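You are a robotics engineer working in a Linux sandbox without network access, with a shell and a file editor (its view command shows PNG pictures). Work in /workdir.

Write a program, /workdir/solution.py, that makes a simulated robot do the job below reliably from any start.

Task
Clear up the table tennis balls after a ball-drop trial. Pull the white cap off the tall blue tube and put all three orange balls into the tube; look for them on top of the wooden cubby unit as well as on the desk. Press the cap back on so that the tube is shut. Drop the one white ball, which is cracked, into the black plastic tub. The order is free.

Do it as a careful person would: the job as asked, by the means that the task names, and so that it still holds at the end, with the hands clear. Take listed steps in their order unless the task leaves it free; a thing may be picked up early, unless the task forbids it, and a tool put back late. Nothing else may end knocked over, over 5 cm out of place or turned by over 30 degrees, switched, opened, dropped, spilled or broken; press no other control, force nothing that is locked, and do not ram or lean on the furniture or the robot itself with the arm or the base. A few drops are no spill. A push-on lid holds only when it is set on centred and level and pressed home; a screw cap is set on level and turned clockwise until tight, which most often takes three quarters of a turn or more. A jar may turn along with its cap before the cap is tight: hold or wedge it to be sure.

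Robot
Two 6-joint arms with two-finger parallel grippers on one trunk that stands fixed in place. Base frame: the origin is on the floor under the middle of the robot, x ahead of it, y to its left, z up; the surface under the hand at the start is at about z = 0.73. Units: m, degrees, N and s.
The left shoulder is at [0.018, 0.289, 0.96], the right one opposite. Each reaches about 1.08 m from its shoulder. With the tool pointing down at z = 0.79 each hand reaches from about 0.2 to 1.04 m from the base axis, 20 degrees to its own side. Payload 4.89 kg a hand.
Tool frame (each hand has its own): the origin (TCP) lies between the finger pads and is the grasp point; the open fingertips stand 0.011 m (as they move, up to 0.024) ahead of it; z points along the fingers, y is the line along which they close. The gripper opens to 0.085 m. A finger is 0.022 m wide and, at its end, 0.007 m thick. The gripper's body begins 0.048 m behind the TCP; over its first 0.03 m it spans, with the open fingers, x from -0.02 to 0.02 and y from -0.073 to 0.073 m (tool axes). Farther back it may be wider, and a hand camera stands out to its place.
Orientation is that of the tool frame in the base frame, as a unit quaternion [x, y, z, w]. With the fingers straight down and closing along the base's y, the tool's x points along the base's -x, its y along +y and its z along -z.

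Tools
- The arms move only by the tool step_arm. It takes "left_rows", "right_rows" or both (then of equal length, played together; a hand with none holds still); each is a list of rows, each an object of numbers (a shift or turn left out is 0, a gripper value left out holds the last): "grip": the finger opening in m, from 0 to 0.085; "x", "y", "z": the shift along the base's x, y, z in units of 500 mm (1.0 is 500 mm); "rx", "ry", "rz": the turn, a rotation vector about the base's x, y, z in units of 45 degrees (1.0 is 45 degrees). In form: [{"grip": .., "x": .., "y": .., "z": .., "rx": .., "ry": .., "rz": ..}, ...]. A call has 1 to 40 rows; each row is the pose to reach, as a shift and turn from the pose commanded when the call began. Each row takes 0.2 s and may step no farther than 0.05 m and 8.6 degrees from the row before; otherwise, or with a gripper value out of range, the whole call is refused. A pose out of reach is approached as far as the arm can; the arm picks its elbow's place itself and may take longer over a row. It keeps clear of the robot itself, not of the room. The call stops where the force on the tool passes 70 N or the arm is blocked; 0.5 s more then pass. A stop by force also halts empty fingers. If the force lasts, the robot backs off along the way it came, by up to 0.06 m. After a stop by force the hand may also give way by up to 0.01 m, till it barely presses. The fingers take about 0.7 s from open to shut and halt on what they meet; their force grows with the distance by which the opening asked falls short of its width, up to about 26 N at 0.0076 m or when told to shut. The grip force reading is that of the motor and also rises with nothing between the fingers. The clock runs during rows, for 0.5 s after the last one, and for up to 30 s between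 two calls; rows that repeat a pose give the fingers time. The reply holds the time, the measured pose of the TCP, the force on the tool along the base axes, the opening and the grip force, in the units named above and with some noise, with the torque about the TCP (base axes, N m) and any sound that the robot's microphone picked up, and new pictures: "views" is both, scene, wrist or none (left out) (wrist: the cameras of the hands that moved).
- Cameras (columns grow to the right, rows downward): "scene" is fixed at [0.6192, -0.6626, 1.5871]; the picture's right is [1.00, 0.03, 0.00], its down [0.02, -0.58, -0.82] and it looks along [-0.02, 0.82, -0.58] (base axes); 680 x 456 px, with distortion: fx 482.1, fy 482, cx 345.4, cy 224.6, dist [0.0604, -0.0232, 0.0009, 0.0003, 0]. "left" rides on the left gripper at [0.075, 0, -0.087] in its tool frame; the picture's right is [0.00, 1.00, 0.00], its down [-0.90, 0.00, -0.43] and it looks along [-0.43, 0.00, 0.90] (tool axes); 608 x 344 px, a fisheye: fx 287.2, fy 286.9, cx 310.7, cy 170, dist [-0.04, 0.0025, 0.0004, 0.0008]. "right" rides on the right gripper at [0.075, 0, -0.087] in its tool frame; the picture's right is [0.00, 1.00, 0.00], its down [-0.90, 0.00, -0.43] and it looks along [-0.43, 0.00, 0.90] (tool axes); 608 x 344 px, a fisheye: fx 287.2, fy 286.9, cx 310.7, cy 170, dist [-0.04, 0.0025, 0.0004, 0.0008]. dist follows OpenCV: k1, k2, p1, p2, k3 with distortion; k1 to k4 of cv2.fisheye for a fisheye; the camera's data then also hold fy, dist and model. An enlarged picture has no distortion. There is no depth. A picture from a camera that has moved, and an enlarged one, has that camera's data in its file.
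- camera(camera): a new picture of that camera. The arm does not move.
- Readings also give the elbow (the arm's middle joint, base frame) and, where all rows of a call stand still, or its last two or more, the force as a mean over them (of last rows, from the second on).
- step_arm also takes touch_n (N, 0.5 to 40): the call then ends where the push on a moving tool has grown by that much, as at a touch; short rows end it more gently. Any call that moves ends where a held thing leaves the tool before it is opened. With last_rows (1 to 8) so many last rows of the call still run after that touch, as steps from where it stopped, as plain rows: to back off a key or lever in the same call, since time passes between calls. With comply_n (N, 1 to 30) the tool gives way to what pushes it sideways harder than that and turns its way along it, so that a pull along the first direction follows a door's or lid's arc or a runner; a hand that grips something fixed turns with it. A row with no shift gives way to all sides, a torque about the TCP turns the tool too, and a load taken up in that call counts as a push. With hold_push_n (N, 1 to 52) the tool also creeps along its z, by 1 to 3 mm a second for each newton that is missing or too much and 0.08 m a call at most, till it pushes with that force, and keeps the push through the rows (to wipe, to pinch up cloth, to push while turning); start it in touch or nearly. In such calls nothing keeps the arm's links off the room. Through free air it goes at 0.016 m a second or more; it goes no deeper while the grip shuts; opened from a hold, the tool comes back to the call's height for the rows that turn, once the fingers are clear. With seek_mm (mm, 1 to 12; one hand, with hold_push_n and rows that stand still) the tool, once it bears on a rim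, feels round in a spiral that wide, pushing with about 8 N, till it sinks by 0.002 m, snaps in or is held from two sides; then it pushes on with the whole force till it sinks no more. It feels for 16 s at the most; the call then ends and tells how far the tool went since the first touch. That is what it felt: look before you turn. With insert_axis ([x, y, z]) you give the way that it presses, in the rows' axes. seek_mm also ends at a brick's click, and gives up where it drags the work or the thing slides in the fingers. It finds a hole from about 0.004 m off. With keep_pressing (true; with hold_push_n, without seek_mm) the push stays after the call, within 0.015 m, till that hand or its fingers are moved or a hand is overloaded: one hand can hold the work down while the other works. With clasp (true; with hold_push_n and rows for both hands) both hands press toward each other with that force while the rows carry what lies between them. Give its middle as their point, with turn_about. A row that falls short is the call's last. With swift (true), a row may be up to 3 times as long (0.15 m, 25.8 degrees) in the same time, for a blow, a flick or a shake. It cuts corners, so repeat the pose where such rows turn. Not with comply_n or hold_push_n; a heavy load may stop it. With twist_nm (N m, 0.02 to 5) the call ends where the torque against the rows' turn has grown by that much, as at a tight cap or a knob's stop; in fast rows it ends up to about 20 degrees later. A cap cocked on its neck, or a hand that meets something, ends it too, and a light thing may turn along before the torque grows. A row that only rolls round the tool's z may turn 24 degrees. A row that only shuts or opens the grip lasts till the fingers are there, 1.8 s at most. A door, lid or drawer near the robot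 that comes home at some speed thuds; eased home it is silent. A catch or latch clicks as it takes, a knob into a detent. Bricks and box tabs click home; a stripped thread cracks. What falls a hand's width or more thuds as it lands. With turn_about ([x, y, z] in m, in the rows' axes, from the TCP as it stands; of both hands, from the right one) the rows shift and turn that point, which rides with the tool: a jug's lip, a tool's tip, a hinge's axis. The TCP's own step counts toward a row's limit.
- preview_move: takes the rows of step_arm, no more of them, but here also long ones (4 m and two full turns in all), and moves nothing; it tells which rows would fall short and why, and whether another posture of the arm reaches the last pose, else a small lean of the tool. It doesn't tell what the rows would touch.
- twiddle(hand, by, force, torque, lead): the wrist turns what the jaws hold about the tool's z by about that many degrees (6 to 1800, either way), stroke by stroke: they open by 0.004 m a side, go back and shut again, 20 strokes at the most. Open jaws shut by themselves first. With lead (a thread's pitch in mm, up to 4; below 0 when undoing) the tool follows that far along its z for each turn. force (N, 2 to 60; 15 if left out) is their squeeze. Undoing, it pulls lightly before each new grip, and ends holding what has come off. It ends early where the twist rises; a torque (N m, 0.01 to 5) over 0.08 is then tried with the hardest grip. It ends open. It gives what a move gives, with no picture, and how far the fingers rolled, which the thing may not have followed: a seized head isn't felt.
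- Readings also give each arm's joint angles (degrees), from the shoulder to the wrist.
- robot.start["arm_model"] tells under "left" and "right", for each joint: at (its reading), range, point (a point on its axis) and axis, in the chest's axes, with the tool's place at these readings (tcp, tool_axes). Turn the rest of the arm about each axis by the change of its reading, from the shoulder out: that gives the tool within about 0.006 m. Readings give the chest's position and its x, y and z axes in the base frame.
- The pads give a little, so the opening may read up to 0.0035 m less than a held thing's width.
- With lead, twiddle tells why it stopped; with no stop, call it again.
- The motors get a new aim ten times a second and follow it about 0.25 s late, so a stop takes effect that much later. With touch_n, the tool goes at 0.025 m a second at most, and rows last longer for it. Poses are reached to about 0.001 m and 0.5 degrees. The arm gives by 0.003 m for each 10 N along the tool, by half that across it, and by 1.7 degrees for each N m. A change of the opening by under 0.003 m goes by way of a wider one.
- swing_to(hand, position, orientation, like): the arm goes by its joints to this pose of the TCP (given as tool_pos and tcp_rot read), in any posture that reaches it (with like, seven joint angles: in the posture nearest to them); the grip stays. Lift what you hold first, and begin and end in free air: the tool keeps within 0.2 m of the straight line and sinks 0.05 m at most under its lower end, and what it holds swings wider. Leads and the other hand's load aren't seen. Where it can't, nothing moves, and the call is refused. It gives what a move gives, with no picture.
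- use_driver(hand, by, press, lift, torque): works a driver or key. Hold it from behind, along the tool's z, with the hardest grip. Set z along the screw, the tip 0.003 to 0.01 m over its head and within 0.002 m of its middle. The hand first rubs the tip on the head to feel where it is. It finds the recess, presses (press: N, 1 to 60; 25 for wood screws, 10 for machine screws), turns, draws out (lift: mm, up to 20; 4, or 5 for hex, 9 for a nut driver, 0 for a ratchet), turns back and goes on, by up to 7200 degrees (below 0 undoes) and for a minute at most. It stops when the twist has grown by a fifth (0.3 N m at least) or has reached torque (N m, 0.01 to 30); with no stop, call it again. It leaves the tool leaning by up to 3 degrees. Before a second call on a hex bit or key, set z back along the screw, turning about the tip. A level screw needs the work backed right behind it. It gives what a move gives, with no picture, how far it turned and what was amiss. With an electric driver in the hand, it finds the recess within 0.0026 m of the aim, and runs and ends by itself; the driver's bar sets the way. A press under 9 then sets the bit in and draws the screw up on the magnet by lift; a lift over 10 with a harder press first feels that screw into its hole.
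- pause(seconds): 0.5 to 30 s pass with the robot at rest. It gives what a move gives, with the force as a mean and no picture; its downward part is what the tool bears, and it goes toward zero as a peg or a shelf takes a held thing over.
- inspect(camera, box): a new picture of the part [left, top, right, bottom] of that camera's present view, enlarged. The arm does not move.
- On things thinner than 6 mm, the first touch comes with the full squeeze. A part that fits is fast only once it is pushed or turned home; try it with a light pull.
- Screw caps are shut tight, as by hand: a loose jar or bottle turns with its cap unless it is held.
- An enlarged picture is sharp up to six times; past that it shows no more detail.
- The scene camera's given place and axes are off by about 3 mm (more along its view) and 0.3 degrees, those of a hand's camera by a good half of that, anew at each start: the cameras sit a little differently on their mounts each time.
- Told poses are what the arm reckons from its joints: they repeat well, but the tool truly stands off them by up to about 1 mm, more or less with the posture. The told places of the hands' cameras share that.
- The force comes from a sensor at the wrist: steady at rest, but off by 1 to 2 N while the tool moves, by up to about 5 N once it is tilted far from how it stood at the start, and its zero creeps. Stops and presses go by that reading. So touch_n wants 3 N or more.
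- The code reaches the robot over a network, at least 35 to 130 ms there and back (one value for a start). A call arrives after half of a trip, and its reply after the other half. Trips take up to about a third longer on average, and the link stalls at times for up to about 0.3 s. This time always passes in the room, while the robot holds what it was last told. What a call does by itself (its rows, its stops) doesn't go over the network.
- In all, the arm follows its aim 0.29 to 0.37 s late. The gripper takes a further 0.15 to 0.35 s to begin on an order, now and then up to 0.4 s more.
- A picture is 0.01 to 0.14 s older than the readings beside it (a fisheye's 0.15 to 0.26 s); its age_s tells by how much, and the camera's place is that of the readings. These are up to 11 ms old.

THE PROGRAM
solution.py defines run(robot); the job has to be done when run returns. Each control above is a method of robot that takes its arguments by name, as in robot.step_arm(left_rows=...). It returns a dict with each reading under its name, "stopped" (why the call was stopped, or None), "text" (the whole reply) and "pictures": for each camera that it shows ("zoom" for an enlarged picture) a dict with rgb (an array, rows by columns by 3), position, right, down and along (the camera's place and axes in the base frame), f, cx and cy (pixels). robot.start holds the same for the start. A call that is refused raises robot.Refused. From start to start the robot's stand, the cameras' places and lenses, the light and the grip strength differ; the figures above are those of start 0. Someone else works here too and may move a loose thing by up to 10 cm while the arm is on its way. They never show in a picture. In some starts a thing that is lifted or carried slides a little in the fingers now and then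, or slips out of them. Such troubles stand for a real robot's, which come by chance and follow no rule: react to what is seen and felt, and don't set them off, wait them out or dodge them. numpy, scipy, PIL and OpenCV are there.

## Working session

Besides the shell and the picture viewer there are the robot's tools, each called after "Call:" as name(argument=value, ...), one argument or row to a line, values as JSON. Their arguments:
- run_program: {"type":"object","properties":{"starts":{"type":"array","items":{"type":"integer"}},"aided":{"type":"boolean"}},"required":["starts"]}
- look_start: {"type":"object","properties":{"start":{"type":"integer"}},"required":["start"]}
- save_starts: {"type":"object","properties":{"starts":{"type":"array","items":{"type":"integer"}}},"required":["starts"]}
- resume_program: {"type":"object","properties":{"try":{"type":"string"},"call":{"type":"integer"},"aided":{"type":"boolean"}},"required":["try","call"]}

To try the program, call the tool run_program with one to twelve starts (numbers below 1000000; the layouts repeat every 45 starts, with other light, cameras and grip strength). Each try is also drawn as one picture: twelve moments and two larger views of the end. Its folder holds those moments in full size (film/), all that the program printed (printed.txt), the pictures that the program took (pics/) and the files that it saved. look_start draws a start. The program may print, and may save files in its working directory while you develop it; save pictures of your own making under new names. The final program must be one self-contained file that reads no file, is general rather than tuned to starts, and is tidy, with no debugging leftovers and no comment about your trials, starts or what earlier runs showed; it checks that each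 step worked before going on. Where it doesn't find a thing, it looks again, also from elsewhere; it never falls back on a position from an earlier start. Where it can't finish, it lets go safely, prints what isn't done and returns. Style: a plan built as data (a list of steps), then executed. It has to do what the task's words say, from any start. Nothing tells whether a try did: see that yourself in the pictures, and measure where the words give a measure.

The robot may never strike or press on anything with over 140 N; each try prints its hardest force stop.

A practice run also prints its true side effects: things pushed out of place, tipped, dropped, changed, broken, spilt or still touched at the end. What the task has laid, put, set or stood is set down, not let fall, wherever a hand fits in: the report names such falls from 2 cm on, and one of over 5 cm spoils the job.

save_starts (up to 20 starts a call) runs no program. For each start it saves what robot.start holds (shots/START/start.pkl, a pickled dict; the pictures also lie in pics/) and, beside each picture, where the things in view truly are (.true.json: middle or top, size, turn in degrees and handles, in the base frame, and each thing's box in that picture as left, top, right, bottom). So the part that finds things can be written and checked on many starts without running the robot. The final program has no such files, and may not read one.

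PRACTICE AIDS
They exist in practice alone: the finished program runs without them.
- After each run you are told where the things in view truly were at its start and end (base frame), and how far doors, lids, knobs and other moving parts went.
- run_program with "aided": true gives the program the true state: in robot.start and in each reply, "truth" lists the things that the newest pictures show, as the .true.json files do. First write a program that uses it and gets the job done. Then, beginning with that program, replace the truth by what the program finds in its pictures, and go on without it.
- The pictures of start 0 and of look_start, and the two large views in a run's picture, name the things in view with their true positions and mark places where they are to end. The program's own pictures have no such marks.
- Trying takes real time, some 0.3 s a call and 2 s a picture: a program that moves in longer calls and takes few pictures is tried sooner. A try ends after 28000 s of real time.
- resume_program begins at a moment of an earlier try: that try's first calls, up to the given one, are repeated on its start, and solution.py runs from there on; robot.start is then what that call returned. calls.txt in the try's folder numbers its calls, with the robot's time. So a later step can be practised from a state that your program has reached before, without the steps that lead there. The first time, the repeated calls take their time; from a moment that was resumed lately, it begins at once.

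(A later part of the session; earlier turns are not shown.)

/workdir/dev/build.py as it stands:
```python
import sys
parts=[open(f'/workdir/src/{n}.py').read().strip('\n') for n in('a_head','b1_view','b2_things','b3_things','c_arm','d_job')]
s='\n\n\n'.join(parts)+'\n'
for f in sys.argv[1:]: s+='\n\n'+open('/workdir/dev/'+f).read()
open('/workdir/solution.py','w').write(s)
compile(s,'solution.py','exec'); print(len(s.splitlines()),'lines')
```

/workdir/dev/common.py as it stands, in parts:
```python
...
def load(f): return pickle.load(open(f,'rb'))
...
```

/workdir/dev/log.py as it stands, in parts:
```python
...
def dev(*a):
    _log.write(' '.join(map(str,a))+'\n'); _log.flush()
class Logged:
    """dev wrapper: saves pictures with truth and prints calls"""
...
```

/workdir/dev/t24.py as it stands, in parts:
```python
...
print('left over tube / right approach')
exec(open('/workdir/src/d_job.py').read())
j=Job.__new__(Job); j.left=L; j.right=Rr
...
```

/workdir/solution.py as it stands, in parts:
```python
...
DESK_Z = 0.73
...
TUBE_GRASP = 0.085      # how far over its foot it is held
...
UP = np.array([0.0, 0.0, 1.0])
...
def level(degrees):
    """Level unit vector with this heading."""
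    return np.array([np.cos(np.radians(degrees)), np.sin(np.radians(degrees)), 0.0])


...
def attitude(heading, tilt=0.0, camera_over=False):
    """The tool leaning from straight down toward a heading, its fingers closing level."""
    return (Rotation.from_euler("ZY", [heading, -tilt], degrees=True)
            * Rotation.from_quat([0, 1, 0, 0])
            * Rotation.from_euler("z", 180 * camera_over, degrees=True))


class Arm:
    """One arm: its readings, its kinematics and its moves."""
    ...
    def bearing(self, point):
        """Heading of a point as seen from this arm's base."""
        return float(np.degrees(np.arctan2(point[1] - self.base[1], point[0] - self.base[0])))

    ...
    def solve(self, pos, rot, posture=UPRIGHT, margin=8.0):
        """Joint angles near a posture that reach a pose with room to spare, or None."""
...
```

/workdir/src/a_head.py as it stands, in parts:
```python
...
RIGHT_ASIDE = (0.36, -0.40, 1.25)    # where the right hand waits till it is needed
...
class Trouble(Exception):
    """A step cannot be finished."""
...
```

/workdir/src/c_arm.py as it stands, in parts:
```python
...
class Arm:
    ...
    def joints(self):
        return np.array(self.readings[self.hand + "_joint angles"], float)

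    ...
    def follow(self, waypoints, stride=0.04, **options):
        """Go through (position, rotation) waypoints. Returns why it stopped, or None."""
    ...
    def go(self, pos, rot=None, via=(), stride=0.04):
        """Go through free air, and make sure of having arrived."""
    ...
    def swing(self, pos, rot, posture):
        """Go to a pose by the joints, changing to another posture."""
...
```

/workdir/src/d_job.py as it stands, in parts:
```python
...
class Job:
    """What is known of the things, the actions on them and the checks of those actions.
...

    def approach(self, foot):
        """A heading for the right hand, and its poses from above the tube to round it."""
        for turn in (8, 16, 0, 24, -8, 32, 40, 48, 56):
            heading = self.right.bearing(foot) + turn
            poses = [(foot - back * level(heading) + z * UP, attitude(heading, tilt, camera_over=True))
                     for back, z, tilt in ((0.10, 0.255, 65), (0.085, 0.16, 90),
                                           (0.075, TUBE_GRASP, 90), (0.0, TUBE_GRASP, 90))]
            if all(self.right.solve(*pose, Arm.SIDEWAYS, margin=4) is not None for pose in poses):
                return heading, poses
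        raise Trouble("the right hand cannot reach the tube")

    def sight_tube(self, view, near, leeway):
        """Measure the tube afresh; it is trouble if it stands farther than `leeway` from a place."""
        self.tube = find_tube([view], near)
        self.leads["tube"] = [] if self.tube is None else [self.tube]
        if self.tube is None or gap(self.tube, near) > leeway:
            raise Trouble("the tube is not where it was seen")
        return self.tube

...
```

```bash
cd /workdir && ls runs/017_start16 runs/017_start16/pics runs/017_start16/film; grep -n "truth" runs/017_start16/log.txt | cut -c1-200 | head -40; grep -n "truth" runs/017_start3/log.txt | cut -c1-200 | head -40; cat dev/log.py dev/wrap.py
```

```text
runs/017_start16:
calls.txt
film
film.png
log.txt
pics
printed.txt
rep_004_survey-viewfrom_left.pkl
rep_007_survey-viewfrom_left.pkl
rep_010_survey-viewfrom_left.pkl
rep_014_f-pick_left.pkl
rep_018_f-pick_left.pkl
rep_030_dropwhiteball-pick_left.pkl
rep_034_dropwhiteball-pick_left.pkl
rep_041_dropwhiteball-lookintotub_left.pkl
rep_044_attempt-dropwhiteball_left.pkl
rep_049_whiteballisintub-lookintotub_left.pkl
rep_053_before-f_left.pkl
rep_064_holdtube-viewfrom_left.pkl
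rep_067_attempt-holdtube_right.pkl
rep_070_attempt-holdtube_right.pkl
rep_073_attempt-holdtube_right.pkl
rep_077_attempt-pullcap_left.pkl
rep_079_attempt-pullcap_right.pkl
rep_084_pullcap-tubeisopen_right.pkl
rep_086_attempt-tubeisopen_right.pkl
rep_089_bareplace-viewfrom_left.pkl
rep_098_putballintube-pick_left.pkl
rep_102_putballintube-pick_left.pkl
rep_109_attempt-putballintube_left.pkl
rep_115_attempt-tubeholds_left.pkl
rep_118_putballintube-pick_left.pkl
rep_122_putballintube-pick_left.pkl
rep_129_attempt-putballintube_left.pkl
rep_135_attempt-tubeholds_left.pkl
rep_138_putballintube-pick_left.pkl
rep_142_putballintube-pick_left.pkl
rep_149_attempt-putballintube_left.pkl
rep_155_attempt-tubeholds_left.pkl
rep_157_presscapon-tubeisopen_right.pkl
rep_161_presscapon-pick_left.pkl
rep_165_presscapon-pick_left.pkl
rep_172_presscapon-centrecap_right.pkl
rep_175_presscapon-centrecap_right.pkl
rep_178_presscapon-centrecap_right.pkl
rep_185_attempt-tubeisshut_right.pkl
rep_190_attempt-tubestandsfree_right.pkl
solution.py

runs/017_start16/film:
00_0s.png
01_20s.png
02_38s.png
03_66s.png
04_85s.png
05_102s.png
06_123s.png
07_145s.png
08_174s.png
09_217s.png
10_256s.png
11_293s.png

runs/017_start16/pics:
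000_left.json
000_left.png
000_right.json
000_right.png
000_scene.json
000_scene.png
005_left.json
005_left.png
008_left.json
008_left.png
012_left.json
012_left.png
017_left.json
017_left.png
023_left.json
023_left.png
038_left.json
038_left.png
044_left.json
044_left.png
053_left.json
053_left.png
056_left.json
056_left.png
062_left.json
062_left.png
068_left.json
068_left.png
081_left.json
081_left.png
085_right.json
085_right.png
088_right.json
088_right.png
092_right.json
092_right.png
097_left.json
097_left.png
099_right.json
099_right.png
105_right.json
105_right.png
107_right.json
107_right.png
110_left.json
110_left.png
121_left.json
121_left.png
126_left.json
126_left.png
134_left.json
134_left.png
140_left.json
140_left.png
144_left.json
144_left.png
149_left.json
149_left.png
156_left.json
156_left.png
163_left.json
163_left.png
166_left.json
166_left.png
171_left.json
171_left.png
179_left.json
179_left.png
186_left.json
186_left.png
188_right.json
188_right.png
192_left.json
192_left.png
197_left.json
197_left.png
204_right.json
204_right.png
208_right.json
208_right.png
211_right.json
211_right.png
218_right.json
218_right.png
224_right.json
224_right.png
4:   #4 truth tube=[0.5, -0.07, 0.797] O1=[0.942, 0.18, 1.046] O2=[0.57, 0.135, 0.754] O3=[0.585, 0.07, 0.754] W=[0.646, 0.053, 0.751] tub=[0.817, 0.262, 0.956] cap=[0.5, -0.07, 0.868] tray=[0.61, 0.1
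36:   #30 truth W=[0.722, 0.031, 0.747] tray=[0.611, 0.119, 0.746]
48:   #41 truth W=[0.826, 0.266, 1.124]
51:   #44 truth W=[0.824, 0.263, 1.047]
56:   #49 truth W=[0.825, 0.264, 0.908]
74:   #64 truth tube=[0.525, -0.042, 0.797] cap=[0.525, -0.042, 0.868]
90:   #84 truth cap=[0.525, -0.041, 0.902] tilt 1
95:   #89 truth cap=[0.43, 0.139, 0.958] tilt 1
106:   #98 truth cap=[0.415, 0.14, 0.741]
118:   #109 truth O2=[0.524, -0.041, 0.917]
124:   #115 truth O2=[0.526, -0.043, 0.754]
129:   #118 truth O2=[0.525, -0.043, 0.754]
141:   #129 truth O3=[0.525, -0.041, 0.917]
147:   #135 truth O2=[0.526, -0.043, 0.754] O3=[0.525, -0.041, 0.794]
162:   #149 truth O1=[0.526, -0.041, 0.916]
168:   #155 truth O1=[0.526, -0.042, 0.834]
175:   #161 truth O3=[0.524, -0.041, 0.794]
181:   #165 truth O1=[0.526, -0.043, 0.834] O3=[0.525, -0.041, 0.794]
188:   #172 truth cap=[0.524, -0.041, 0.898] tilt 1
191:   #175 truth cap=[0.526, -0.041, 0.888] tilt 1
194:   #178 truth cap=[0.525, -0.042, 0.888] tilt 1
201:   #185 truth tube=[0.525, -0.042, 0.798] O2=[0.525, -0.043, 0.754] O3=[0.524, -0.041, 0.794] cap=[0.525, -0.042, 0.868]
208:   #190 truth tube=[0.525, -0.042, 0.797] O1=[0.525, -0.043, 0.834]
4:   #4 truth tube=[0.55, -0.12, 0.797] O1=[0.992, 0.13, 1.046] O2=[0.62, 0.085, 0.754] O3=[0.635, 0.02, 0.754] W=[0.696, 0.003, 0.751] tub=[0.867, 0.212, 0.956] cap=[0.55, -0.12, 0.868] tray=[0.66, 0
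27:   #25 truth W=[0.878, 0.216, 1.12]
30:   #28 truth W=[0.876, 0.209, 1.046]
35:   #33 truth W=[0.88, 0.215, 0.908]
53:   #48 truth tube=[0.561, -0.21, 0.797] cap=[0.561, -0.21, 0.868]
64:   #61 truth tube=[0.562, -0.21, 0.798] cap=[0.562, -0.21, 0.868]
70:   #68 truth cap=[0.562, -0.211, 0.903]
75:   #73 truth cap=[0.431, -0.031, 0.958]
86:   #82 truth cap=[0.416, -0.031, 0.741]
98:   #93 truth tube=[0.562, -0.211, 0.798] O2=[0.562, -0.21, 0.917]
104:   #99 truth O2=[0.562, -0.211, 0.754]
109:   #102 truth tube=[0.562, -0.21, 0.798] O2=[0.563, -0.211, 0.754]
115:   #106 truth O2=[0.563, -0.21, 0.754]
122:   #113 truth O2=[0.562, -0.211, 0.754] O3=[0.563, -0.211, 0.917]
128:   #119 truth O3=[0.561, -0.21, 0.794]
133:   #122 truth tube=[0.562, -0.211, 0.798]
144:   #133 truth O1=[0.562, -0.211, 0.916]
150:   #139 truth O1=[0.562, -0.212, 0.834] O2=[0.562, -0.212, 0.754]
155:   #141 truth O1=[0.563, -0.212, 0.834]
160:   #145 truth O1=[0.562, -0.212, 0.834] O2=[0.562, -0.211, 0.754]
166:   #149 truth O1=[0.562, -0.211, 0.834]
173:   #156 truth tube=[0.562, -0.21, 0.798] cap=[0.562, -0.21, 0.898]
176:   #159 truth tube=[0.562, -0.211, 0.798] O1=[0.562, -0.212, 0.834] cap=[0.562, -0.21, 0.888]
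185:   #168 truth O1=[0.563, -0.211, 0.834] O2=[0.562, -0.212, 0.754] O3=[0.562, -0.21, 0.794] cap=[0.563, -0.211, 0.868]
192:   #173 truth tube=[0.562, -0.211, 0.797] O1=[0.562, -0.212, 0.834] O3=[0.561, -0.21, 0.794] cap=[0.562, -0.211, 0.868]
import pickle as _pk, time as _time
np.set_printoptions(precision=4,suppress=True,linewidth=200)
_log=open('log.txt','w')
def dev(*a):
    _log.write(' '.join(map(str,a))+'\n'); _log.flush()
class Logged:
    """dev wrapper: saves pictures with truth and prints calls"""
    def __init__(s,r):
        s.r=r; s.start=r.start; s.Refused=r.Refused; s.n=0; s.truth=r.start.get('truth'); s.tag=''; s.state={k:v for k,v in r.start.items() if k!='pictures'}; s.prev={}
    def __getattr__(s,name):
        def call(**kw):
            rep=getattr(s.r,name)(**kw); s.n+=1
            s.state.update({k:v for k,v in rep.items() if k!='pictures'})
            if rep.get('truth'):
                s.truth=rep['truth']
            if rep.get('pictures'):
                d=dict(s.state); d['pictures']=rep['pictures']; d.pop('arm_model',None)
                _pk.dump(d,open('rep_%03d_%s_%s.pkl'%(s.n,s.tag,'+'.join(rep['pictures'])),'wb'))
                if rep.get('truth'):
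                    k={}; out=[]
                    for t in rep['truth']:
                        nm={'table tennis ball':'O','cracked ball':'W','ball tube':'tube','ball tube cap':'cap','plastic tub':'tub','ball tray':'tray'}.get(t['name'])
                        if not nm: continue
                        k[nm]=k.get(nm,0)+1; key=nm+(str(k[nm]) if nm=='O' else ''); v=(tuple(t['centre']),t['tilt'] if nm in('cap','tube','tub') else 0)
                        if s.prev.get(key)!=v: out.append('%s=%s%s'%(key,list(v[0]),' tilt %d'%v[1] if v[1] else '')); s.prev[key]=v
                    if out: dev('   #%d truth'%s.n,' '.join(out))
            if 'clock' in rep and name not in('camera','pause') or 'heard' in rep['text']:
                h=kw.get('hand') or ('left' if 'left_rows' in kw else 'right' if 'right_rows' in kw else 'left')
                extra='|'.join(x for x in rep['text'].split('\n') if x and not x.startswith(('left_','right_','chest','clock','left joints','right joints','stopped')))
                dev('   #%d %s %s %s t%.0f p%s F%s o%.4f g%.0f q6 %.0f %s %s'%(s.n,s.tag,name[:4],h[0],rep['clock'],rep[h+'_tool_pos'],rep[h+'_contact_force'],rep[h+'_opening'],rep[h+'_gripper_force'],rep[h+'_joint angles'][6],('STOP '+rep['stopped'][:110]) if rep['stopped'] else '',extra[:250]))
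            return rep
        return call
# dev wrapper: logs the perception results
import inspect as _in
_run=run
def _short(v):
    if isinstance(v,Ball): return 'Ball(%s q%.2f)'%(v.centre,v.quality)
    if isinstance(v,Rotation): return 'att%s'%(v*Rotation.from_quat([0,1,0,0]).inv()).as_euler('ZYX',degrees=True).round()
    if isinstance(v,(list,tuple)): return '['+', '.join(_short(x) for x in v[:5])+']'
    if isinstance(v,(float,np.floating)): return '%.4f'%v
    return str(v)
def _spy(owner,name):
    f=owner[name] if isinstance(owner,dict) else getattr(owner,name)
    def g(*a,**k):
        t=_time.process_time(); r=f(*a,**k)
        if name!='measure_ball' or 'reach' in k: dev('      %s -> %s (%.1fs)'%(name,_short(r),_time.process_time()-t))
        return r
    if isinstance(owner,dict): owner[name]=g
    else: setattr(owner,name,g)
def run(robot):
    robot=Logged(robot); G=globals()
    for n in('find_tube','find_rim','find_caps','find_balls','balls_near','count_in_tube','measure_cap_from_side','blue_height','measure_ball'): _spy(G,n)
    for n in('stance','bare_place'): _spy(Job,n)
    look=Arm.look
    def tagged(self):
        robot.tag='-'.join(f.function for f in _in.stack(0)[1:3][::-1]).replace('_','').replace('<lambda>','').replace('<genexpr>',''); return look(self)
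    Arm.look=tagged
    def both(*a):
        import builtins; builtins.print(*[str(x)[:200] for x in a]); dev('!!',*a)
    G['print']=both
    co=carry_out
    def spy_step(job,step):
        dev('==',step.name); G.get('before_step',lambda *a:0)(job,step); return co(job,step)
    G['carry_out']=spy_step
    _run(robot)
```

```bash
cd /workdir && python3 -c "
from PIL import Image
ims=[Image.open('runs/017_start16/film/%s'%n).convert('RGB') for n in ('05_102s.png','06_123s.png')]+[Image.open('runs/017_start16/pics/%s'%n).convert('RGB') for n in ('068_left.png','081_left.png')]
print([i.size for i in ims])
W=max(i.width for i in ims);H=max(i.height for i in ims)
m=Image.new('RGB',(2*W,2*H))
for k,i in enumerate(ims): m.paste(i,((k%2)*W,(k//2)*H))
m.save('dev/m1.png')"; sed -n 66,84p runs/017_start16/calls.txt | cut -c1-200
```

```text
[(640, 400), (640, 400), (608, 344), (608, 344)]
66 118.0 s pause
67 118.1 s camera
68 120.0 s step_arm
69 121.1 s pause
70 121.2 s camera
71 123.3 s step_arm
72 124.4 s pause
73 124.5 s camera
74 126.3 s step_arm
75 129.0 s step_arm
76 130.1 s pause
77 130.1 s camera
78 131.3 s pause
79 131.4 s camera
80 133.6 s step_arm
81 135.1 s step_arm
82 137.6 s step_arm
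83 138.7 s pause
84 138.7 s camera
```

View /workdir/dev/m1.png

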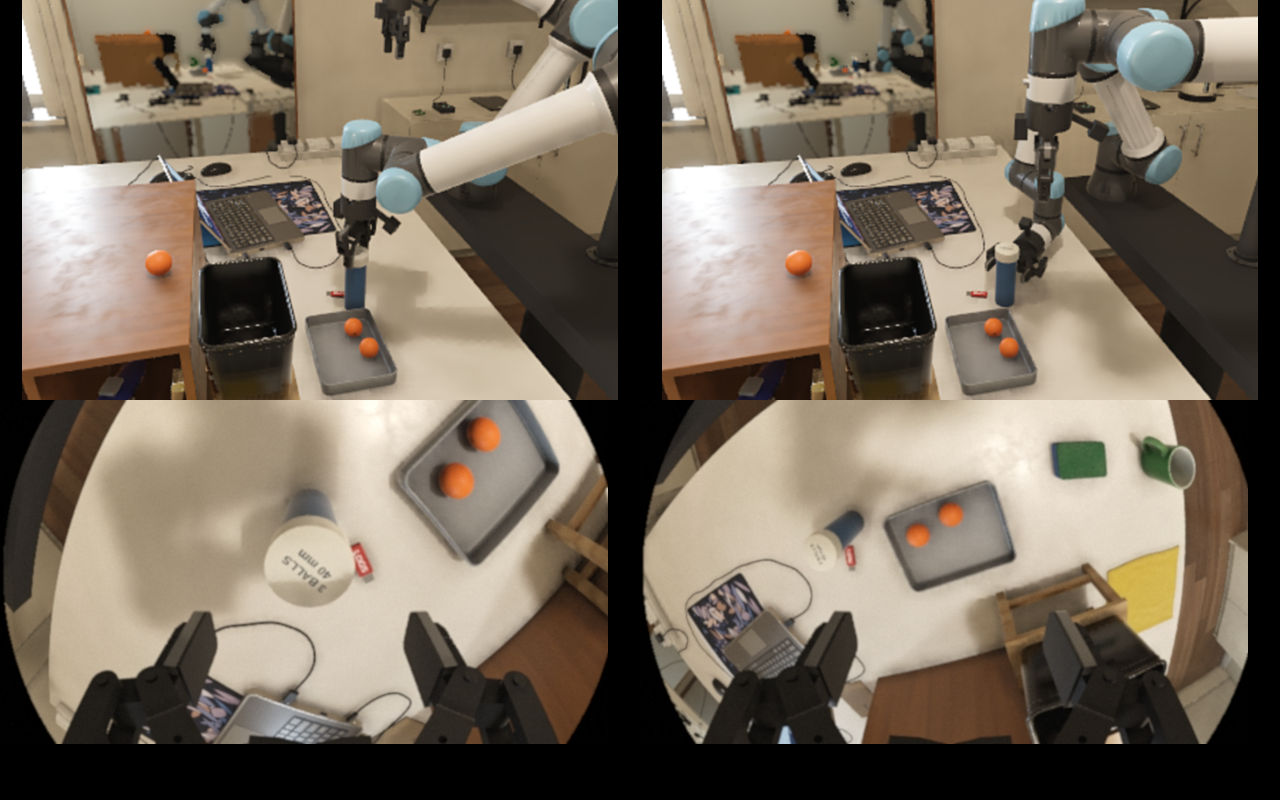

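```bash
cd /workdir && python3 dev/build.py && cat > dev/t33.py <<'EOF'
import sys,pickle; sys.path.insert(0,'/workdir')
import numpy as np
from solution import *
np.set_printoptions(precision=0,suppress=True,linewidth=200)
class R: pass
r=R(); r.start=pickle.load(open('/workdir/shots/2/start.pkl','rb'))
arm=Arm(r,'right',dict(r.start))
print(arm.limits.T, arm.base)
for foot in [(0.50,-0.12),(0.40,-0.12),(0.43,-0.19),(0.50,-0.22)]:
    foot=np.array([*foot,DESK_Z]); print('tube',foot*1000,'bearing',arm.bearing(foot))
    for turn in (-24,-8,8,24,40,56,72,88):
        heading=arm.bearing(foot)+turn
        poses=[(foot - back * level(heading) + z * UP, attitude(heading, tilt, camera_over=True))
                     for back, z, tilt in ((0.10, 0.255, 65), (0.085, 0.16, 90),(0.075, TUBE_GRASP, 90), (0.0, TUBE_GRASP, 90))]
        print(turn,*[arm.solve(*p,Arm.SIDEWAYS,margin=-40) for p in poses])
EOF
python3 dev/t33.py; ls shots | head -60 | tr '\n' ' '
```

```text
1392 lines
[[-170.  -95.    0.    2.  -66. -170. -175.]
 [ 170.  112.    0.  164.  273.  170.  175.]] [ 0. -0.  1.]
tube [ 500. -120.  730.] bearing 34.30182795358909
-24 [  33.   -7.    0.  128.    5. -111.   10.] [  34.   17.    0.  147.   74. -114.   -0.] [  33.   35.    0.  145.   91. -113.   -0.] [  28.   36.    0.  137.   83. -107.   -0.]
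-8 [  9. -17.   0. 136.   3. -74.  -8.] [  8.  13.   0. 157.  79. -71.  -0.] [  9.  37.   0. 154. 101. -72.  -0.] [ 14.  35.   0. 142.  88. -78.  -0.]
8 [-15. -12.   0. 135.  -8. -41. -33.] [-17.  13.   0. 157.  79. -31.  -0.] [-14.  37.   0. 154. 101. -34.  -0.] [  1.  35.   0. 142.  88. -48.  -0.]
24 [-23.   6.   0. 126. -30. -26. -71.] [-25.  17.   0. 147.  74.  -6.   0.] [-23.  35.   0. 145.  91.  -9.   0.] [ -7.  36.   0. 137.  83. -24.  -0.]
40 [ -23.   23.    0.  116.  -58.  -26. -108.] [-25.  24.   0. 133.  67.   9.   0.] [-23.  37.   0. 132.  79.   7.   0.] [-10.  38.   0. 128.  76.  -5.   0.]
56 [ -20.   33.    0.  104.  -80.  -32. -131.] [-21.  31.   0. 118.  59.  21.  -0.] [-20.  41.   0. 118.  69.  20.   0.] [-10.  41.   0. 117.  68.  10.   0.]
72 [ -15.   42.    0.   89.  -97.  -40. -146.] [-16.  39.   0. 102.  50.  32.  -0.] [-15.  47.   0. 102.  59.  31.  -0.] [ -8.  46.   0. 105.  61.  24.   0.]
88 None [-10.  47.   0.  85.  42.  43.  -0.] [-10.  53.   0.  86.  50.  42.  -0.] [-4. 51.  0. 93. 53. 36. -0.]
tube [ 400. -120.  730.] bearing 41.44150123352807
-24 [  40.  -20.    0.  138.    1. -110.   10.] [  41.   12.    0.  158.   80. -114.   -0.] [  40.   38.    0.  157.  105. -112.   -0.] [  32.   36.    0.  149.   95. -105.   -0.]
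-8 [ -9. -39.   0. 147. -15. -52. -21.] [-16.   8.   0. 176.  94. -41.  -0.] [ -7.  68.   0. 171. 148. -50.  -0.] [ 12.  38.   0. 156. 103. -69.  -0.]
8 [ -45.  -13.    0.  154.  -48.  -25. -100.] [-55.   8.   0. 176.  94.  14.   0.] [-42.  66.   0. 170. 145.   2.  -2.] [ -6.  38.   0. 156. 103. -35.  -0.]
24 [ -38.    7.    0.  143.  -56.  -28. -119.] [-40.  12.   0. 158.  80.  16.   0.] [-37.  39.   0. 157. 106.  12.   0.] [-14.  36.   0. 149.  95. -11.   0.]
40 [ -30.   19.    0.  130.  -69.  -33. -133.] [-32.  19.   0. 143.  72.  23.  -0.] [-30.  35.   0. 142.  88.  21.   0.] [-14.  36.   0. 140.  85.   6.   0.]
56 [ -23.   28.    0.  117.  -82.  -39. -144.] [-24.  26.   0. 128.  64.  32.   0.] [-23.  38.   0. 128.  76.  30.  -0.] [-12.  38.   0. 129.  77.  19.   0.]
72 [ -16.   36.    0.  103.  -94.  -45. -153.] [-17.  33.   0. 113.  56.  40.  -0.] [-16.  43.   0. 114.  66.  39.  -0.] [ -7.  41.   0. 117.  69.  31.  -0.]
88 [  -9.   44.    0.   89. -105.  -53. -159.] [-9. 40.  0. 99. 49. 49. -0.] [-8. 48.  0. 99. 57. 48. -0.] [ -2.  45.   0. 106.  62.  42.  -0.]
tube [ 430. -190.  730.] bearing 31.884091498922576
-24 [  30.  -23.    0.  139.   -0. -110.   10.] [  31.   11.    0.  161.   82. -114.   -0.] [  30.   40.    0.  160.  110. -112.   -0.] [  22.   36.    0.  152.   98. -104.   -0.]
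-8 None None None [ -1.  40.   0. 159. 109. -65.  -0.]
8 None None None [-20.  40.   0. 159. 109. -30.  -0.]
24 [ -54.    7.    0.  147.  -62.  -31. -130.] [-57.  11.   0. 161.  82.  23.   0.] [-53.  41.   0. 160. 110.  19.   0.] [-27.  36.   0. 152.  98.  -7.  -0.]
40 [ -44.   18.    0.  133.  -71.  -35. -139.] [-45.  18.   0. 145.  73.  27.   0.] [-43.  35.   0. 145.  90.  25.   0.] [-27.  35.   0. 142.  88.   9.   0.]
56 [ -35.   27.    0.  120.  -83.  -41. -147.] [-36.  25.   0. 130.  65.  34.  -0.] [-35.  37.   0. 130.  77.  33.  -0.] [-24.  37.   0. 131.  78.  22.   0.]
72 [ -27.   35.    0.  106.  -94.  -47. -154.] [-28.  32.   0. 115.  57.  42.  -0.] [-27.  42.   0. 116.  68.  41.  -0.] [-19.  40.   0. 120.  70.  33.  -0.]
88 [ -20.   42.    0.   92. -104.  -54. -160.] [-20.  39.   0. 101.  50.  50.  -0.] [-20.  47.   0. 102.  59.  49.  -0.] [-13.  44.   0. 109.  63.  43.  -0.]
tube [ 500. -220.  730.] bearing 24.45965386678273
-24 [  23.  -14.    0.  134.    3. -111.   10.] [  24.   14.    0.  154.   78. -114.   -0.] [  23.   36.    0.  153.   99. -113.   -0.] [  16.   35.    0.  145.   90. -106.   -0.]
-8 [-11. -29.   0. 142.  -4. -65. -13.] [-13.   9.   0. 166.  85. -60.   0.] [-11.  46.   0. 164. 119. -63.  -0.] [ -1.  36.   0. 150.  96. -73.  -0.]
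8 [-41. -17.   0. 142. -23. -30. -55.] [-45.   8.   0. 166.  85. -12.   0.] [-40.  46.   0. 164. 119. -17.  -0.] [-16.  36.   0. 150.  96. -41.  -0.]
24 [-45.   6.   0. 136. -46. -25. -98.] [-47.  14.   0. 154.  78.   6.   0.] [-44.  36.   0. 153.  99.   3.   0.] [-25.  35.   0. 145.  90. -17.   0.]
40 [ -41.   20.    0.  125.  -65.  -29. -124.] [-43.  21.   0. 139.  70.  17.   0.] [-41.  36.   0. 139.  85.  15.   0.] [-27.  36.   0. 135.  82.   1.   0.]
56 [ -36.   30.    0.  112.  -81.  -36. -140.] [-37.  28.   0. 124.  62.  27.  -0.] [-36.  39.   0. 124.  73.  26.   0.] [-25.  39.   0. 125.  73.  15.   0.]
72 [ -30.   38.    0.   98.  -95.  -43. -150.] [-30.  35.   0. 109.  54.  37.  -0.] [-29.  44.   0. 109.  63.  36.  -0.] [-22.  43.   0. 113.  66.  28.   0.]
88 None [-24.  43.   0.  94.  46.  46.  -0.] [-23.  50.   0.  95.  54.  45.  -0.] [-17.  47.   0. 101.  59.  40.  -0.]
0 1 10 11 12 13 14 15 16 17 18 19 2 20 21 22 23 24 25 26 27 28 29 3 30 31 32 33 34 35 36 37 38 39 4 40 41 42 43 44 5 6 7 8 9 
```

```bash
cd /workdir && cat > dev/t34.py <<'EOF'
import sys,pickle; sys.path.insert(0,'/workdir')
import numpy as np
from solution import *
np.set_printoptions(precision=0,suppress=True,linewidth=200)
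class R: pass
for s in (0,2,14,3):
    r=R(); r.start=pickle.load(open(f'/workdir/shots/{s}/start.pkl','rb'))
    arm=Arm(r,'right',dict(r.start)); print(s,'base',(arm.base*1000).round())
def old(foot):
    for turn in (8, 16, 0, 24, -8, 32, 40, 48, 56):
        q=sol(foot,turn)
        if all(x is not None for x in q): return turn
def sol(foot,turn):
    heading=arm.bearing(foot)+turn
    poses=[(foot - back * level(heading) + z * UP, attitude(heading, tilt, camera_over=True))
                 for back, z, tilt in ((0.10, 0.255, 65), (0.085, 0.16, 90),(0.075, TUBE_GRASP, 90), (0.0, TUBE_GRASP, 90))]
    return [arm.solve(*p,Arm.SIDEWAYS,margin=4) for p in poses]
def new(foot):
    for turn in (8,0,-8,-16,-24,-32,-40,-48):
        q=sol(foot,turn)
        if all(x is not None and x[5]<-20 for x in q): return turn
for f in (old,new):
    print(f.__name__)
    ys=np.arange(0.04,-0.241,-0.04); print('   ',*['%5.2f'%y for y in ys])
    for x in np.arange(0.66,0.37,-0.025):
        print('%.3f'%x,*['%5s'%f(np.array([x,y,DESK_Z])) for y in ys])
EOF
python3 dev/t34.py
```

```text
0 base [  60. -420.  960.]
2 base [  60. -420.  960.]
14 base [  60. -420.  960.]
3 base [  60. -420.  960.]
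old
     0.04  0.00 -0.04 -0.08 -0.12 -0.16 -0.20 -0.24
0.660     8     8     8     8     8     8     8     8
0.635     8     8     8     8     8     8     8     8
0.610     8     8     8     8     8     8     8     8
0.585     8     8     8     8     8     8     8     8
0.560     8     8     8     8     8     8     8     8
0.535     8     8     8     8     8     8     8    16
0.510     8     8     8     8     8     8    16    24
0.485     8     8     8     8     8    16    24    24
0.460     8     8     8     8    16    24    24  None
0.435     8     8     8    16    24    24  None  None
0.410     8     8     8    24    24  None  None  None
0.385     8     8    16    24    24  None  None  None
new
     0.04  0.00 -0.04 -0.08 -0.12 -0.16 -0.20 -0.24
0.660     8     8     8     8     8     8     8     8
0.635     8     8     8     8     8     8     8     8
0.610     8     8     8     8     8     8     8     8
0.585     8     8     8     8     8     8     8     8
0.560     8     8     8     8     8     8     8     8
0.535     8     8     8     8     8     8     8   -16
0.510     8     8     8     8     8     8   -16   -24
0.485     8     8     8     8     8   -16   -24   -24
0.460     8     8     8     8   -16   -24   -24   -32
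0.435     8     8     8   -16   -24   -24   -32   -32
0.410     8     8     8   -16   -24   -32   -32   -32
0.385     8     8   -16   -24   -24   -32   -32   -32
```

```bash
cd /workdir && python3 - <<'EOF'
import re
p='src/d_job.py'; s=open(p).read()
old=s[s.index("    def approach(self, foot):"):s.index("    def sight_tube")]
new='''    def approach(self, foot):
        """A heading for the right hand, and its poses from above the tube to round it."""
        for turn in range(8, -50, -8):
            heading = self.right.bearing(foot) + turn
            poses = [(foot - back * level(heading) + z * UP, attitude(heading, tilt, camera_over=True))
                     for back, z, tilt in ((0.10, 0.255, 65), (0.085, 0.16, 90),
                                           (0.075, TUBE_GRASP, 90), (0.0, TUBE_GRASP, 90))]
            postures = [self.right.solve(*pose, Arm.SIDEWAYS, margin=4) for pose in poses]
            if all(joints is not None and joints[5] < -20 for joints in postures):  # the wrist stays bent
                return heading, poses
        raise Trouble("the right hand cannot reach the tube")

'''
open(p,'w').write(s.replace(old,new))
EOF
cat > dev/e6.py <<'EOF'
def run(robot):
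    robot=Logged(robot); job=Job(robot); right=job.right
    job.left.go(np.array((0.5,0.35,1.2)),attitude(-25,15))
    for f in [(0.40,-0.12),(0.43,-0.19),(0.46,-0.21),(0.40,-0.07),(0.43,-0.12),(0.46,-0.12),(0.42,-0.01),(0.50,-0.22),(0.46,-0.16),(0.41,-0.16)]:
        foot=np.array([*f,DESK_Z]); 
        try:
            right.go(np.array(RIGHT_ASIDE)) if right.joints[5]>0 else None
            h,poses=job.approach(foot); dev('== foot',f,'heading',h)
            right.swing(*poses[0],Arm.SIDEWAYS); dev(right.joints)
            right.go(*poses[2],via=[poses[1]]); dev(right.joints)
            right.go(*poses[3],stride=0.012); dev(right.joints)
            right.go(*poses[0],via=[poses[2],poses[1]],stride=0.02); dev(right.joints)
        except Trouble as t:
            dev('!!',t); right.follow([(right.pos+0.1*UP,None)])
EOF
python3 dev/build.py log.py e6.py
```

```text
1443 lines
```

Call:
run_program(
  starts=[0],
  aided=true,
)

```text
start 0: the program ran to its end; ended at 76 s after 42 calls; force stops 0; side effects: none; picture: runs/018_start0/film.png
truly, at the start (base frame, m): ball tube middle [0.55, -0.12, 0.797], turned -180.0 degrees; table tennis ball middle [0.992, 0.13, 1.046], turned 44.0 degrees; table tennis ball middle [0.62, 0.085, 0.754], turned -15.0 degrees; table tennis ball middle [0.635, 0.02, 0.754], turned 179.0 degrees; cracked ball middle [0.696, 0.003, 0.751], turned -83.0 degrees; plastic tub middle [0.867, 0.212, 0.956], turned -180.0 degrees
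truly, at the end (base frame, m): ball tube middle [0.55, -0.12, 0.797], turned -180.0 degrees; table tennis ball middle [0.992, 0.13, 1.046], turned 44.0 degrees; table tennis ball middle [0.62, 0.085, 0.754], turned -15.0 degrees; table tennis ball middle [0.635, 0.02, 0.754], turned 179.0 degrees; cracked ball middle [0.696, 0.003, 0.751], turned -83.0 degrees; plastic tub middle [0.867, 0.212, 0.956], turned -180.0 degrees; ball tube cap middle [0.55, -0.12, 0.868], turned -180.0 degrees; usb stick middle [0.636, -0.125, 0.734], turned -110.0 degrees
```

```bash
cd /workdir && cut -c1-260 runs/018_start0/log.txt
```

```text
   #1  step l t2 p[0.4998, 0.3501, 1.2004] F[0.0, 0.1, 0.5] o0.0853 g0 q6 -38  
   #2  step r t4 p[0.3599, -0.3997, 1.2503] F[-0.2, -0.9, -0.2] o0.0853 g0 q6 -23  
== foot (0.4, -0.12) heading 17.414189259357457
   #3  swin r t9 p[0.3049, -0.1495, 0.9848] F[0.4, 0.6, -0.7] o0.0853 g0 q6 10  
[  39.9  -19.7    0.   137.7    1.3 -110.1    9.7]
   #4  step r t11 p[0.3241, -0.1443, 0.8446] F[1.1, 0.3, 0.5] o0.0853 g0 q6 0  right hand out of reach, approached as far as the arm can: row 6 (row 6: the arm would meet the robot's body; short by 0.03 m and 0.0 degrees)
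   #5  step r t11 p[0.324, -0.1444, 0.8446] F[1.2, 0.2, 0.4] o0.0853 g0 q6 0  right hand out of reach, approached as far as the arm can: row 1 (row 1: the arm would meet the robot's body; short by 0.03 m and 0.0 degrees)
!! the right hand cannot reach its place
   #6  step r t13 p[0.3241, -0.1446, 0.9444] F[1.2, 0.5, 0.3] o0.0853 g0 q6 0  
== foot (0.43, -0.19) heading -0.14519301630912906
   #7  swin r t15 p[0.3299, -0.1898, 0.9854] F[-0.3, 0.7, -0.3] o0.0853 g0 q6 22  
[  43.   -11.8    0.   133.2   -1.1 -128.3   21.6]
   #8  step r t17 p[0.3519, -0.1898, 0.8404] F[0.3, 1.1, 1.3] o0.0853 g0 q6 0  right hand out of reach, approached as far as the arm can: row 6 (row 6: the arm would meet the robot's body; short by 0.026 m and 0.0 degrees)
   #9  step r t18 p[0.3518, -0.1899, 0.84] F[0.9, 1.0, 1.1] o0.0853 g0 q6 0  right hand out of reach, approached as far as the arm can: row 1 (row 1: the arm would meet the robot's body; short by 0.026 m and 0.0 degrees)
!! the right hand cannot reach its place
   #10  step r t20 p[0.3522, -0.1896, 0.9396] F[-0.4, 0.7, 1.1] o0.0853 g0 q6 0  
== foot (0.46, -0.21) heading 3.688242690545721
   #11  swin r t22 p[0.3608, -0.2157, 0.9848] F[-0.1, 0.1, -0.8] o0.0853 g0 q6 10  
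[  26.2  -19.9    0.   137.8    1.4 -110.2    9.9]
   #12  step r t24 p[0.3818, -0.2149, 0.8401] F[0.6, 0.3, 1.5] o0.0853 g0 q6 -0  right hand out of reach, approached as far as the arm can: row 6 (row 6: the arm would meet the robot's body; short by 0.025 m and 0.0 degrees)
   #13  step r t25 p[0.3817, -0.216, 0.84] F[0.6, 0.6, 1.3] o0.0853 g0 q6 -0  right hand out of reach, approached as far as the arm can: row 1 (row 1: the arm would meet the robot's body; short by 0.025 m and 0.0 degrees)
!! the right hand cannot reach its place
   #14  step r t27 p[0.381, -0.2155, 0.9401] F[-0.1, 0.3, 0.9] o0.0853 g0 q6 -0  
== foot (0.4, -0.07) heading 21.82213260977386
   #15  swin r t29 p[0.3069, -0.1072, 0.9854] F[0.4, -0.3, -0.9] o0.0853 g0 q6 10  
[  44.8  -13.7    0.   133.7    3.2 -110.8   10.1]
   #16  step r t30 p[0.327, -0.0994, 0.8446] F[0.8, 0.0, 1.4] o0.0853 g0 q6 0  right hand out of reach, approached as far as the arm can: row 6 (row 6: the arm would meet the robot's body; short by 0.031 m and 0.0 degrees)
   #17  step r t31 p[0.327, -0.0995, 0.8446] F[1.4, -0.1, 1.7] o0.0853 g0 q6 0  right hand out of reach, approached as far as the arm can: row 1 (row 1: the arm would meet the robot's body; short by 0.03 m and 0.0 degrees)
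!! the right hand cannot reach its place
   #18  step r t32 p[0.3265, -0.0995, 0.9452] F[1.7, 0.5, 0.9] o0.0853 g0 q6 0  
== foot (0.43, -0.12) heading 15.026168587805863
   #19  swin r t34 p[0.3335, -0.1456, 0.985] F[-0.4, 0.2, -0.6] o0.0853 g0 q6 10  
[  37.7  -15.6    0.   135.1    2.6 -110.4    9.9]
   #20  step r t36 p[0.354, -0.1403, 0.841] F[-0.1, 0.1, 0.9] o0.0853 g0 q6 0  right hand out of reach, approached as far as the arm can: row 6 (row 6: the arm would meet the robot's body; short by 0.026 m and 0.0 degrees)
   #21  step r t37 p[0.354, -0.1406, 0.841] F[0.9, -0.4, 1.5] o0.0853 g0 q6 0  right hand out of reach, approached as far as the arm can: row 1 (row 1: the arm would meet the robot's body; short by 0.026 m and 0.0 degrees)
!! the right hand cannot reach its place
   #22  step r t39 p[0.3546, -0.1403, 0.9403] F[0.6, 0.4, 0.5] o0.0853 g0 q6 0  
== foot (0.46, -0.12) heading 20.860729220989192
   #23  swin r t41 p[0.3669, -0.155, 0.9853] F[-0.3, 0.1, -0.2] o0.0853 g0 q6 1  
[ 22.3 -19.1   0.  137.    2.9 -91.3   0.6]
   #24  step r t44 p[0.3862, -0.1486, 0.8403] F[-0.3, 0.3, 1.7] o0.0853 g0 q6 0  right hand out of reach, approached as far as the arm can: row 6 (row 6: the arm would meet the robot's body; short by 0.026 m and 0.0 degrees)
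   #25  step r t45 p[0.3863, -0.1486, 0.8403] F[-0.2, 0.4, 1.8] o0.0853 g0 q6 0  right hand out of reach, approached as far as the arm can: row 1 (row 1: the arm would meet the robot's body; short by 0.026 m and 0.0 degrees)
!! the right hand cannot reach its place
   #26  step r t47 p[0.3866, -0.1488, 0.9402] F[-0.2, 0.3, 0.8] o0.0853 g0 q6 0  
== foot (0.42, -0.01) heading 56.70835953819776
   #27  swin r t49 p[0.3657, -0.0934, 0.9847] F[-0.1, -1.8, 0.9] o0.0853 g0 q6 -30  
[  2.8 -10.1   0.  133.   -5.7 -42.9 -30.1]
   #28  step r t51 p[0.3782, -0.0725, 0.8157] F[1.3, -2.1, 2.9] o0.0853 g0 q6 -0  
[  3.4  36.4   0.  152.3  99.1 -36.7  -0.1]
   #29  step r t53 p[0.4206, -0.0099, 0.8149] F[1.2, -1.4, 2.9] o0.0853 g0 q6 0  
[ 16.7  35.7   0.  140.   85.8 -50.1   0.1]
   #30  step r t56 p[0.3649, -0.0938, 0.985] F[-0.1, -1.5, 0.1] o0.0853 g0 q6 -30  
[  2.7 -10.2   0.  132.9  -6.2 -42.9 -30.4]
== foot (0.5, -0.22) heading 0.4331618432268911
   #31  swin r t58 p[0.4005, -0.2202, 0.9851] F[-0.3, 0.5, -0.6] o0.0853 g0 q6 10  
[  23.2  -14.4    0.   134.2    2.8 -110.4   10.1]
   #32  step r t60 p[0.4211, -0.2204, 0.8396] F[1.0, 0.6, 0.6] o0.0853 g0 q6 0  right hand out of reach, approached as far as the arm can: row 6 (row 6: the arm would meet the robot's body; short by 0.025 m and 0.0 degrees)
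   #33  step r t61 p[0.4213, -0.2205, 0.8396] F[1.0, 0.3, 1.1] o0.0853 g0 q6 0  right hand out of reach, approached as far as the arm can: row 1 (row 1: the arm would meet the robot's body; short by 0.025 m and 0.0 degrees)
!! the right hand cannot reach its place
   #34  step r t63 p[0.421, -0.2206, 0.9398] F[0.6, 1.1, 0.4] o0.0853 g0 q6 0  
== foot (0.46, -0.16) heading 9.013796848435867
   #35  swin r t65 p[0.3615, -0.1755, 0.9846] F[-0.2, -0.3, -1.6] o0.0853 g0 q6 10  
[  32.   -15.3    0.   135.     2.9 -110.9   10.2]
   #36  step r t66 p[0.3828, -0.1726, 0.8402] F[0.6, 0.1, 0.9] o0.0853 g0 q6 0  right hand out of reach, approached as far as the arm can: row 6 (row 6: the arm would meet the robot's body; short by 0.025 m and 0.0 degrees)
   #37  step r t67 p[0.3826, -0.1726, 0.8403] F[0.9, 0.9, 0.6] o0.0853 g0 q6 0  right hand out of reach, approached as far as the arm can: row 1 (row 1: the arm would meet the robot's body; short by 0.025 m and 0.0 degrees)
!! the right hand cannot reach its place
   #38  step r t69 p[0.3818, -0.1726, 0.9404] F[0.7, 0.4, 1.0] o0.0853 g0 q6 0  
== foot (0.41, -0.16) heading 4.5965244361210225
   #39  swin r t71 p[0.3101, -0.168, 0.9848] F[-0.2, 0.9, -0.9] o0.0853 g0 q6 22  
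[  47.6  -11.7    0.   133.2   -1.1 -128.    21.8]
   #40  step r t74 p[0.331, -0.1663, 0.8453] F[0.6, 0.5, 0.5] o0.0853 g0 q6 -0  right hand out of reach, approached as far as the arm can: row 6 (row 6: the arm would meet the robot's body; short by 0.031 m and 0.0 degrees)
   #41  step r t74 p[0.3311, -0.1663, 0.8454] F[-0.2, 0.0, 0.8] o0.0853 g0 q6 -0  right hand out of reach, approached as far as the arm can: row 1 (row 1: the arm would meet the robot's body; short by 0.031 m and 0.0 degrees)
!! the right hand cannot reach its place
   #42  step r t76 p[0.332, -0.1658, 0.9452] F[0.5, 0.6, 0.4] o0.0853 g0 q6 -0  
```

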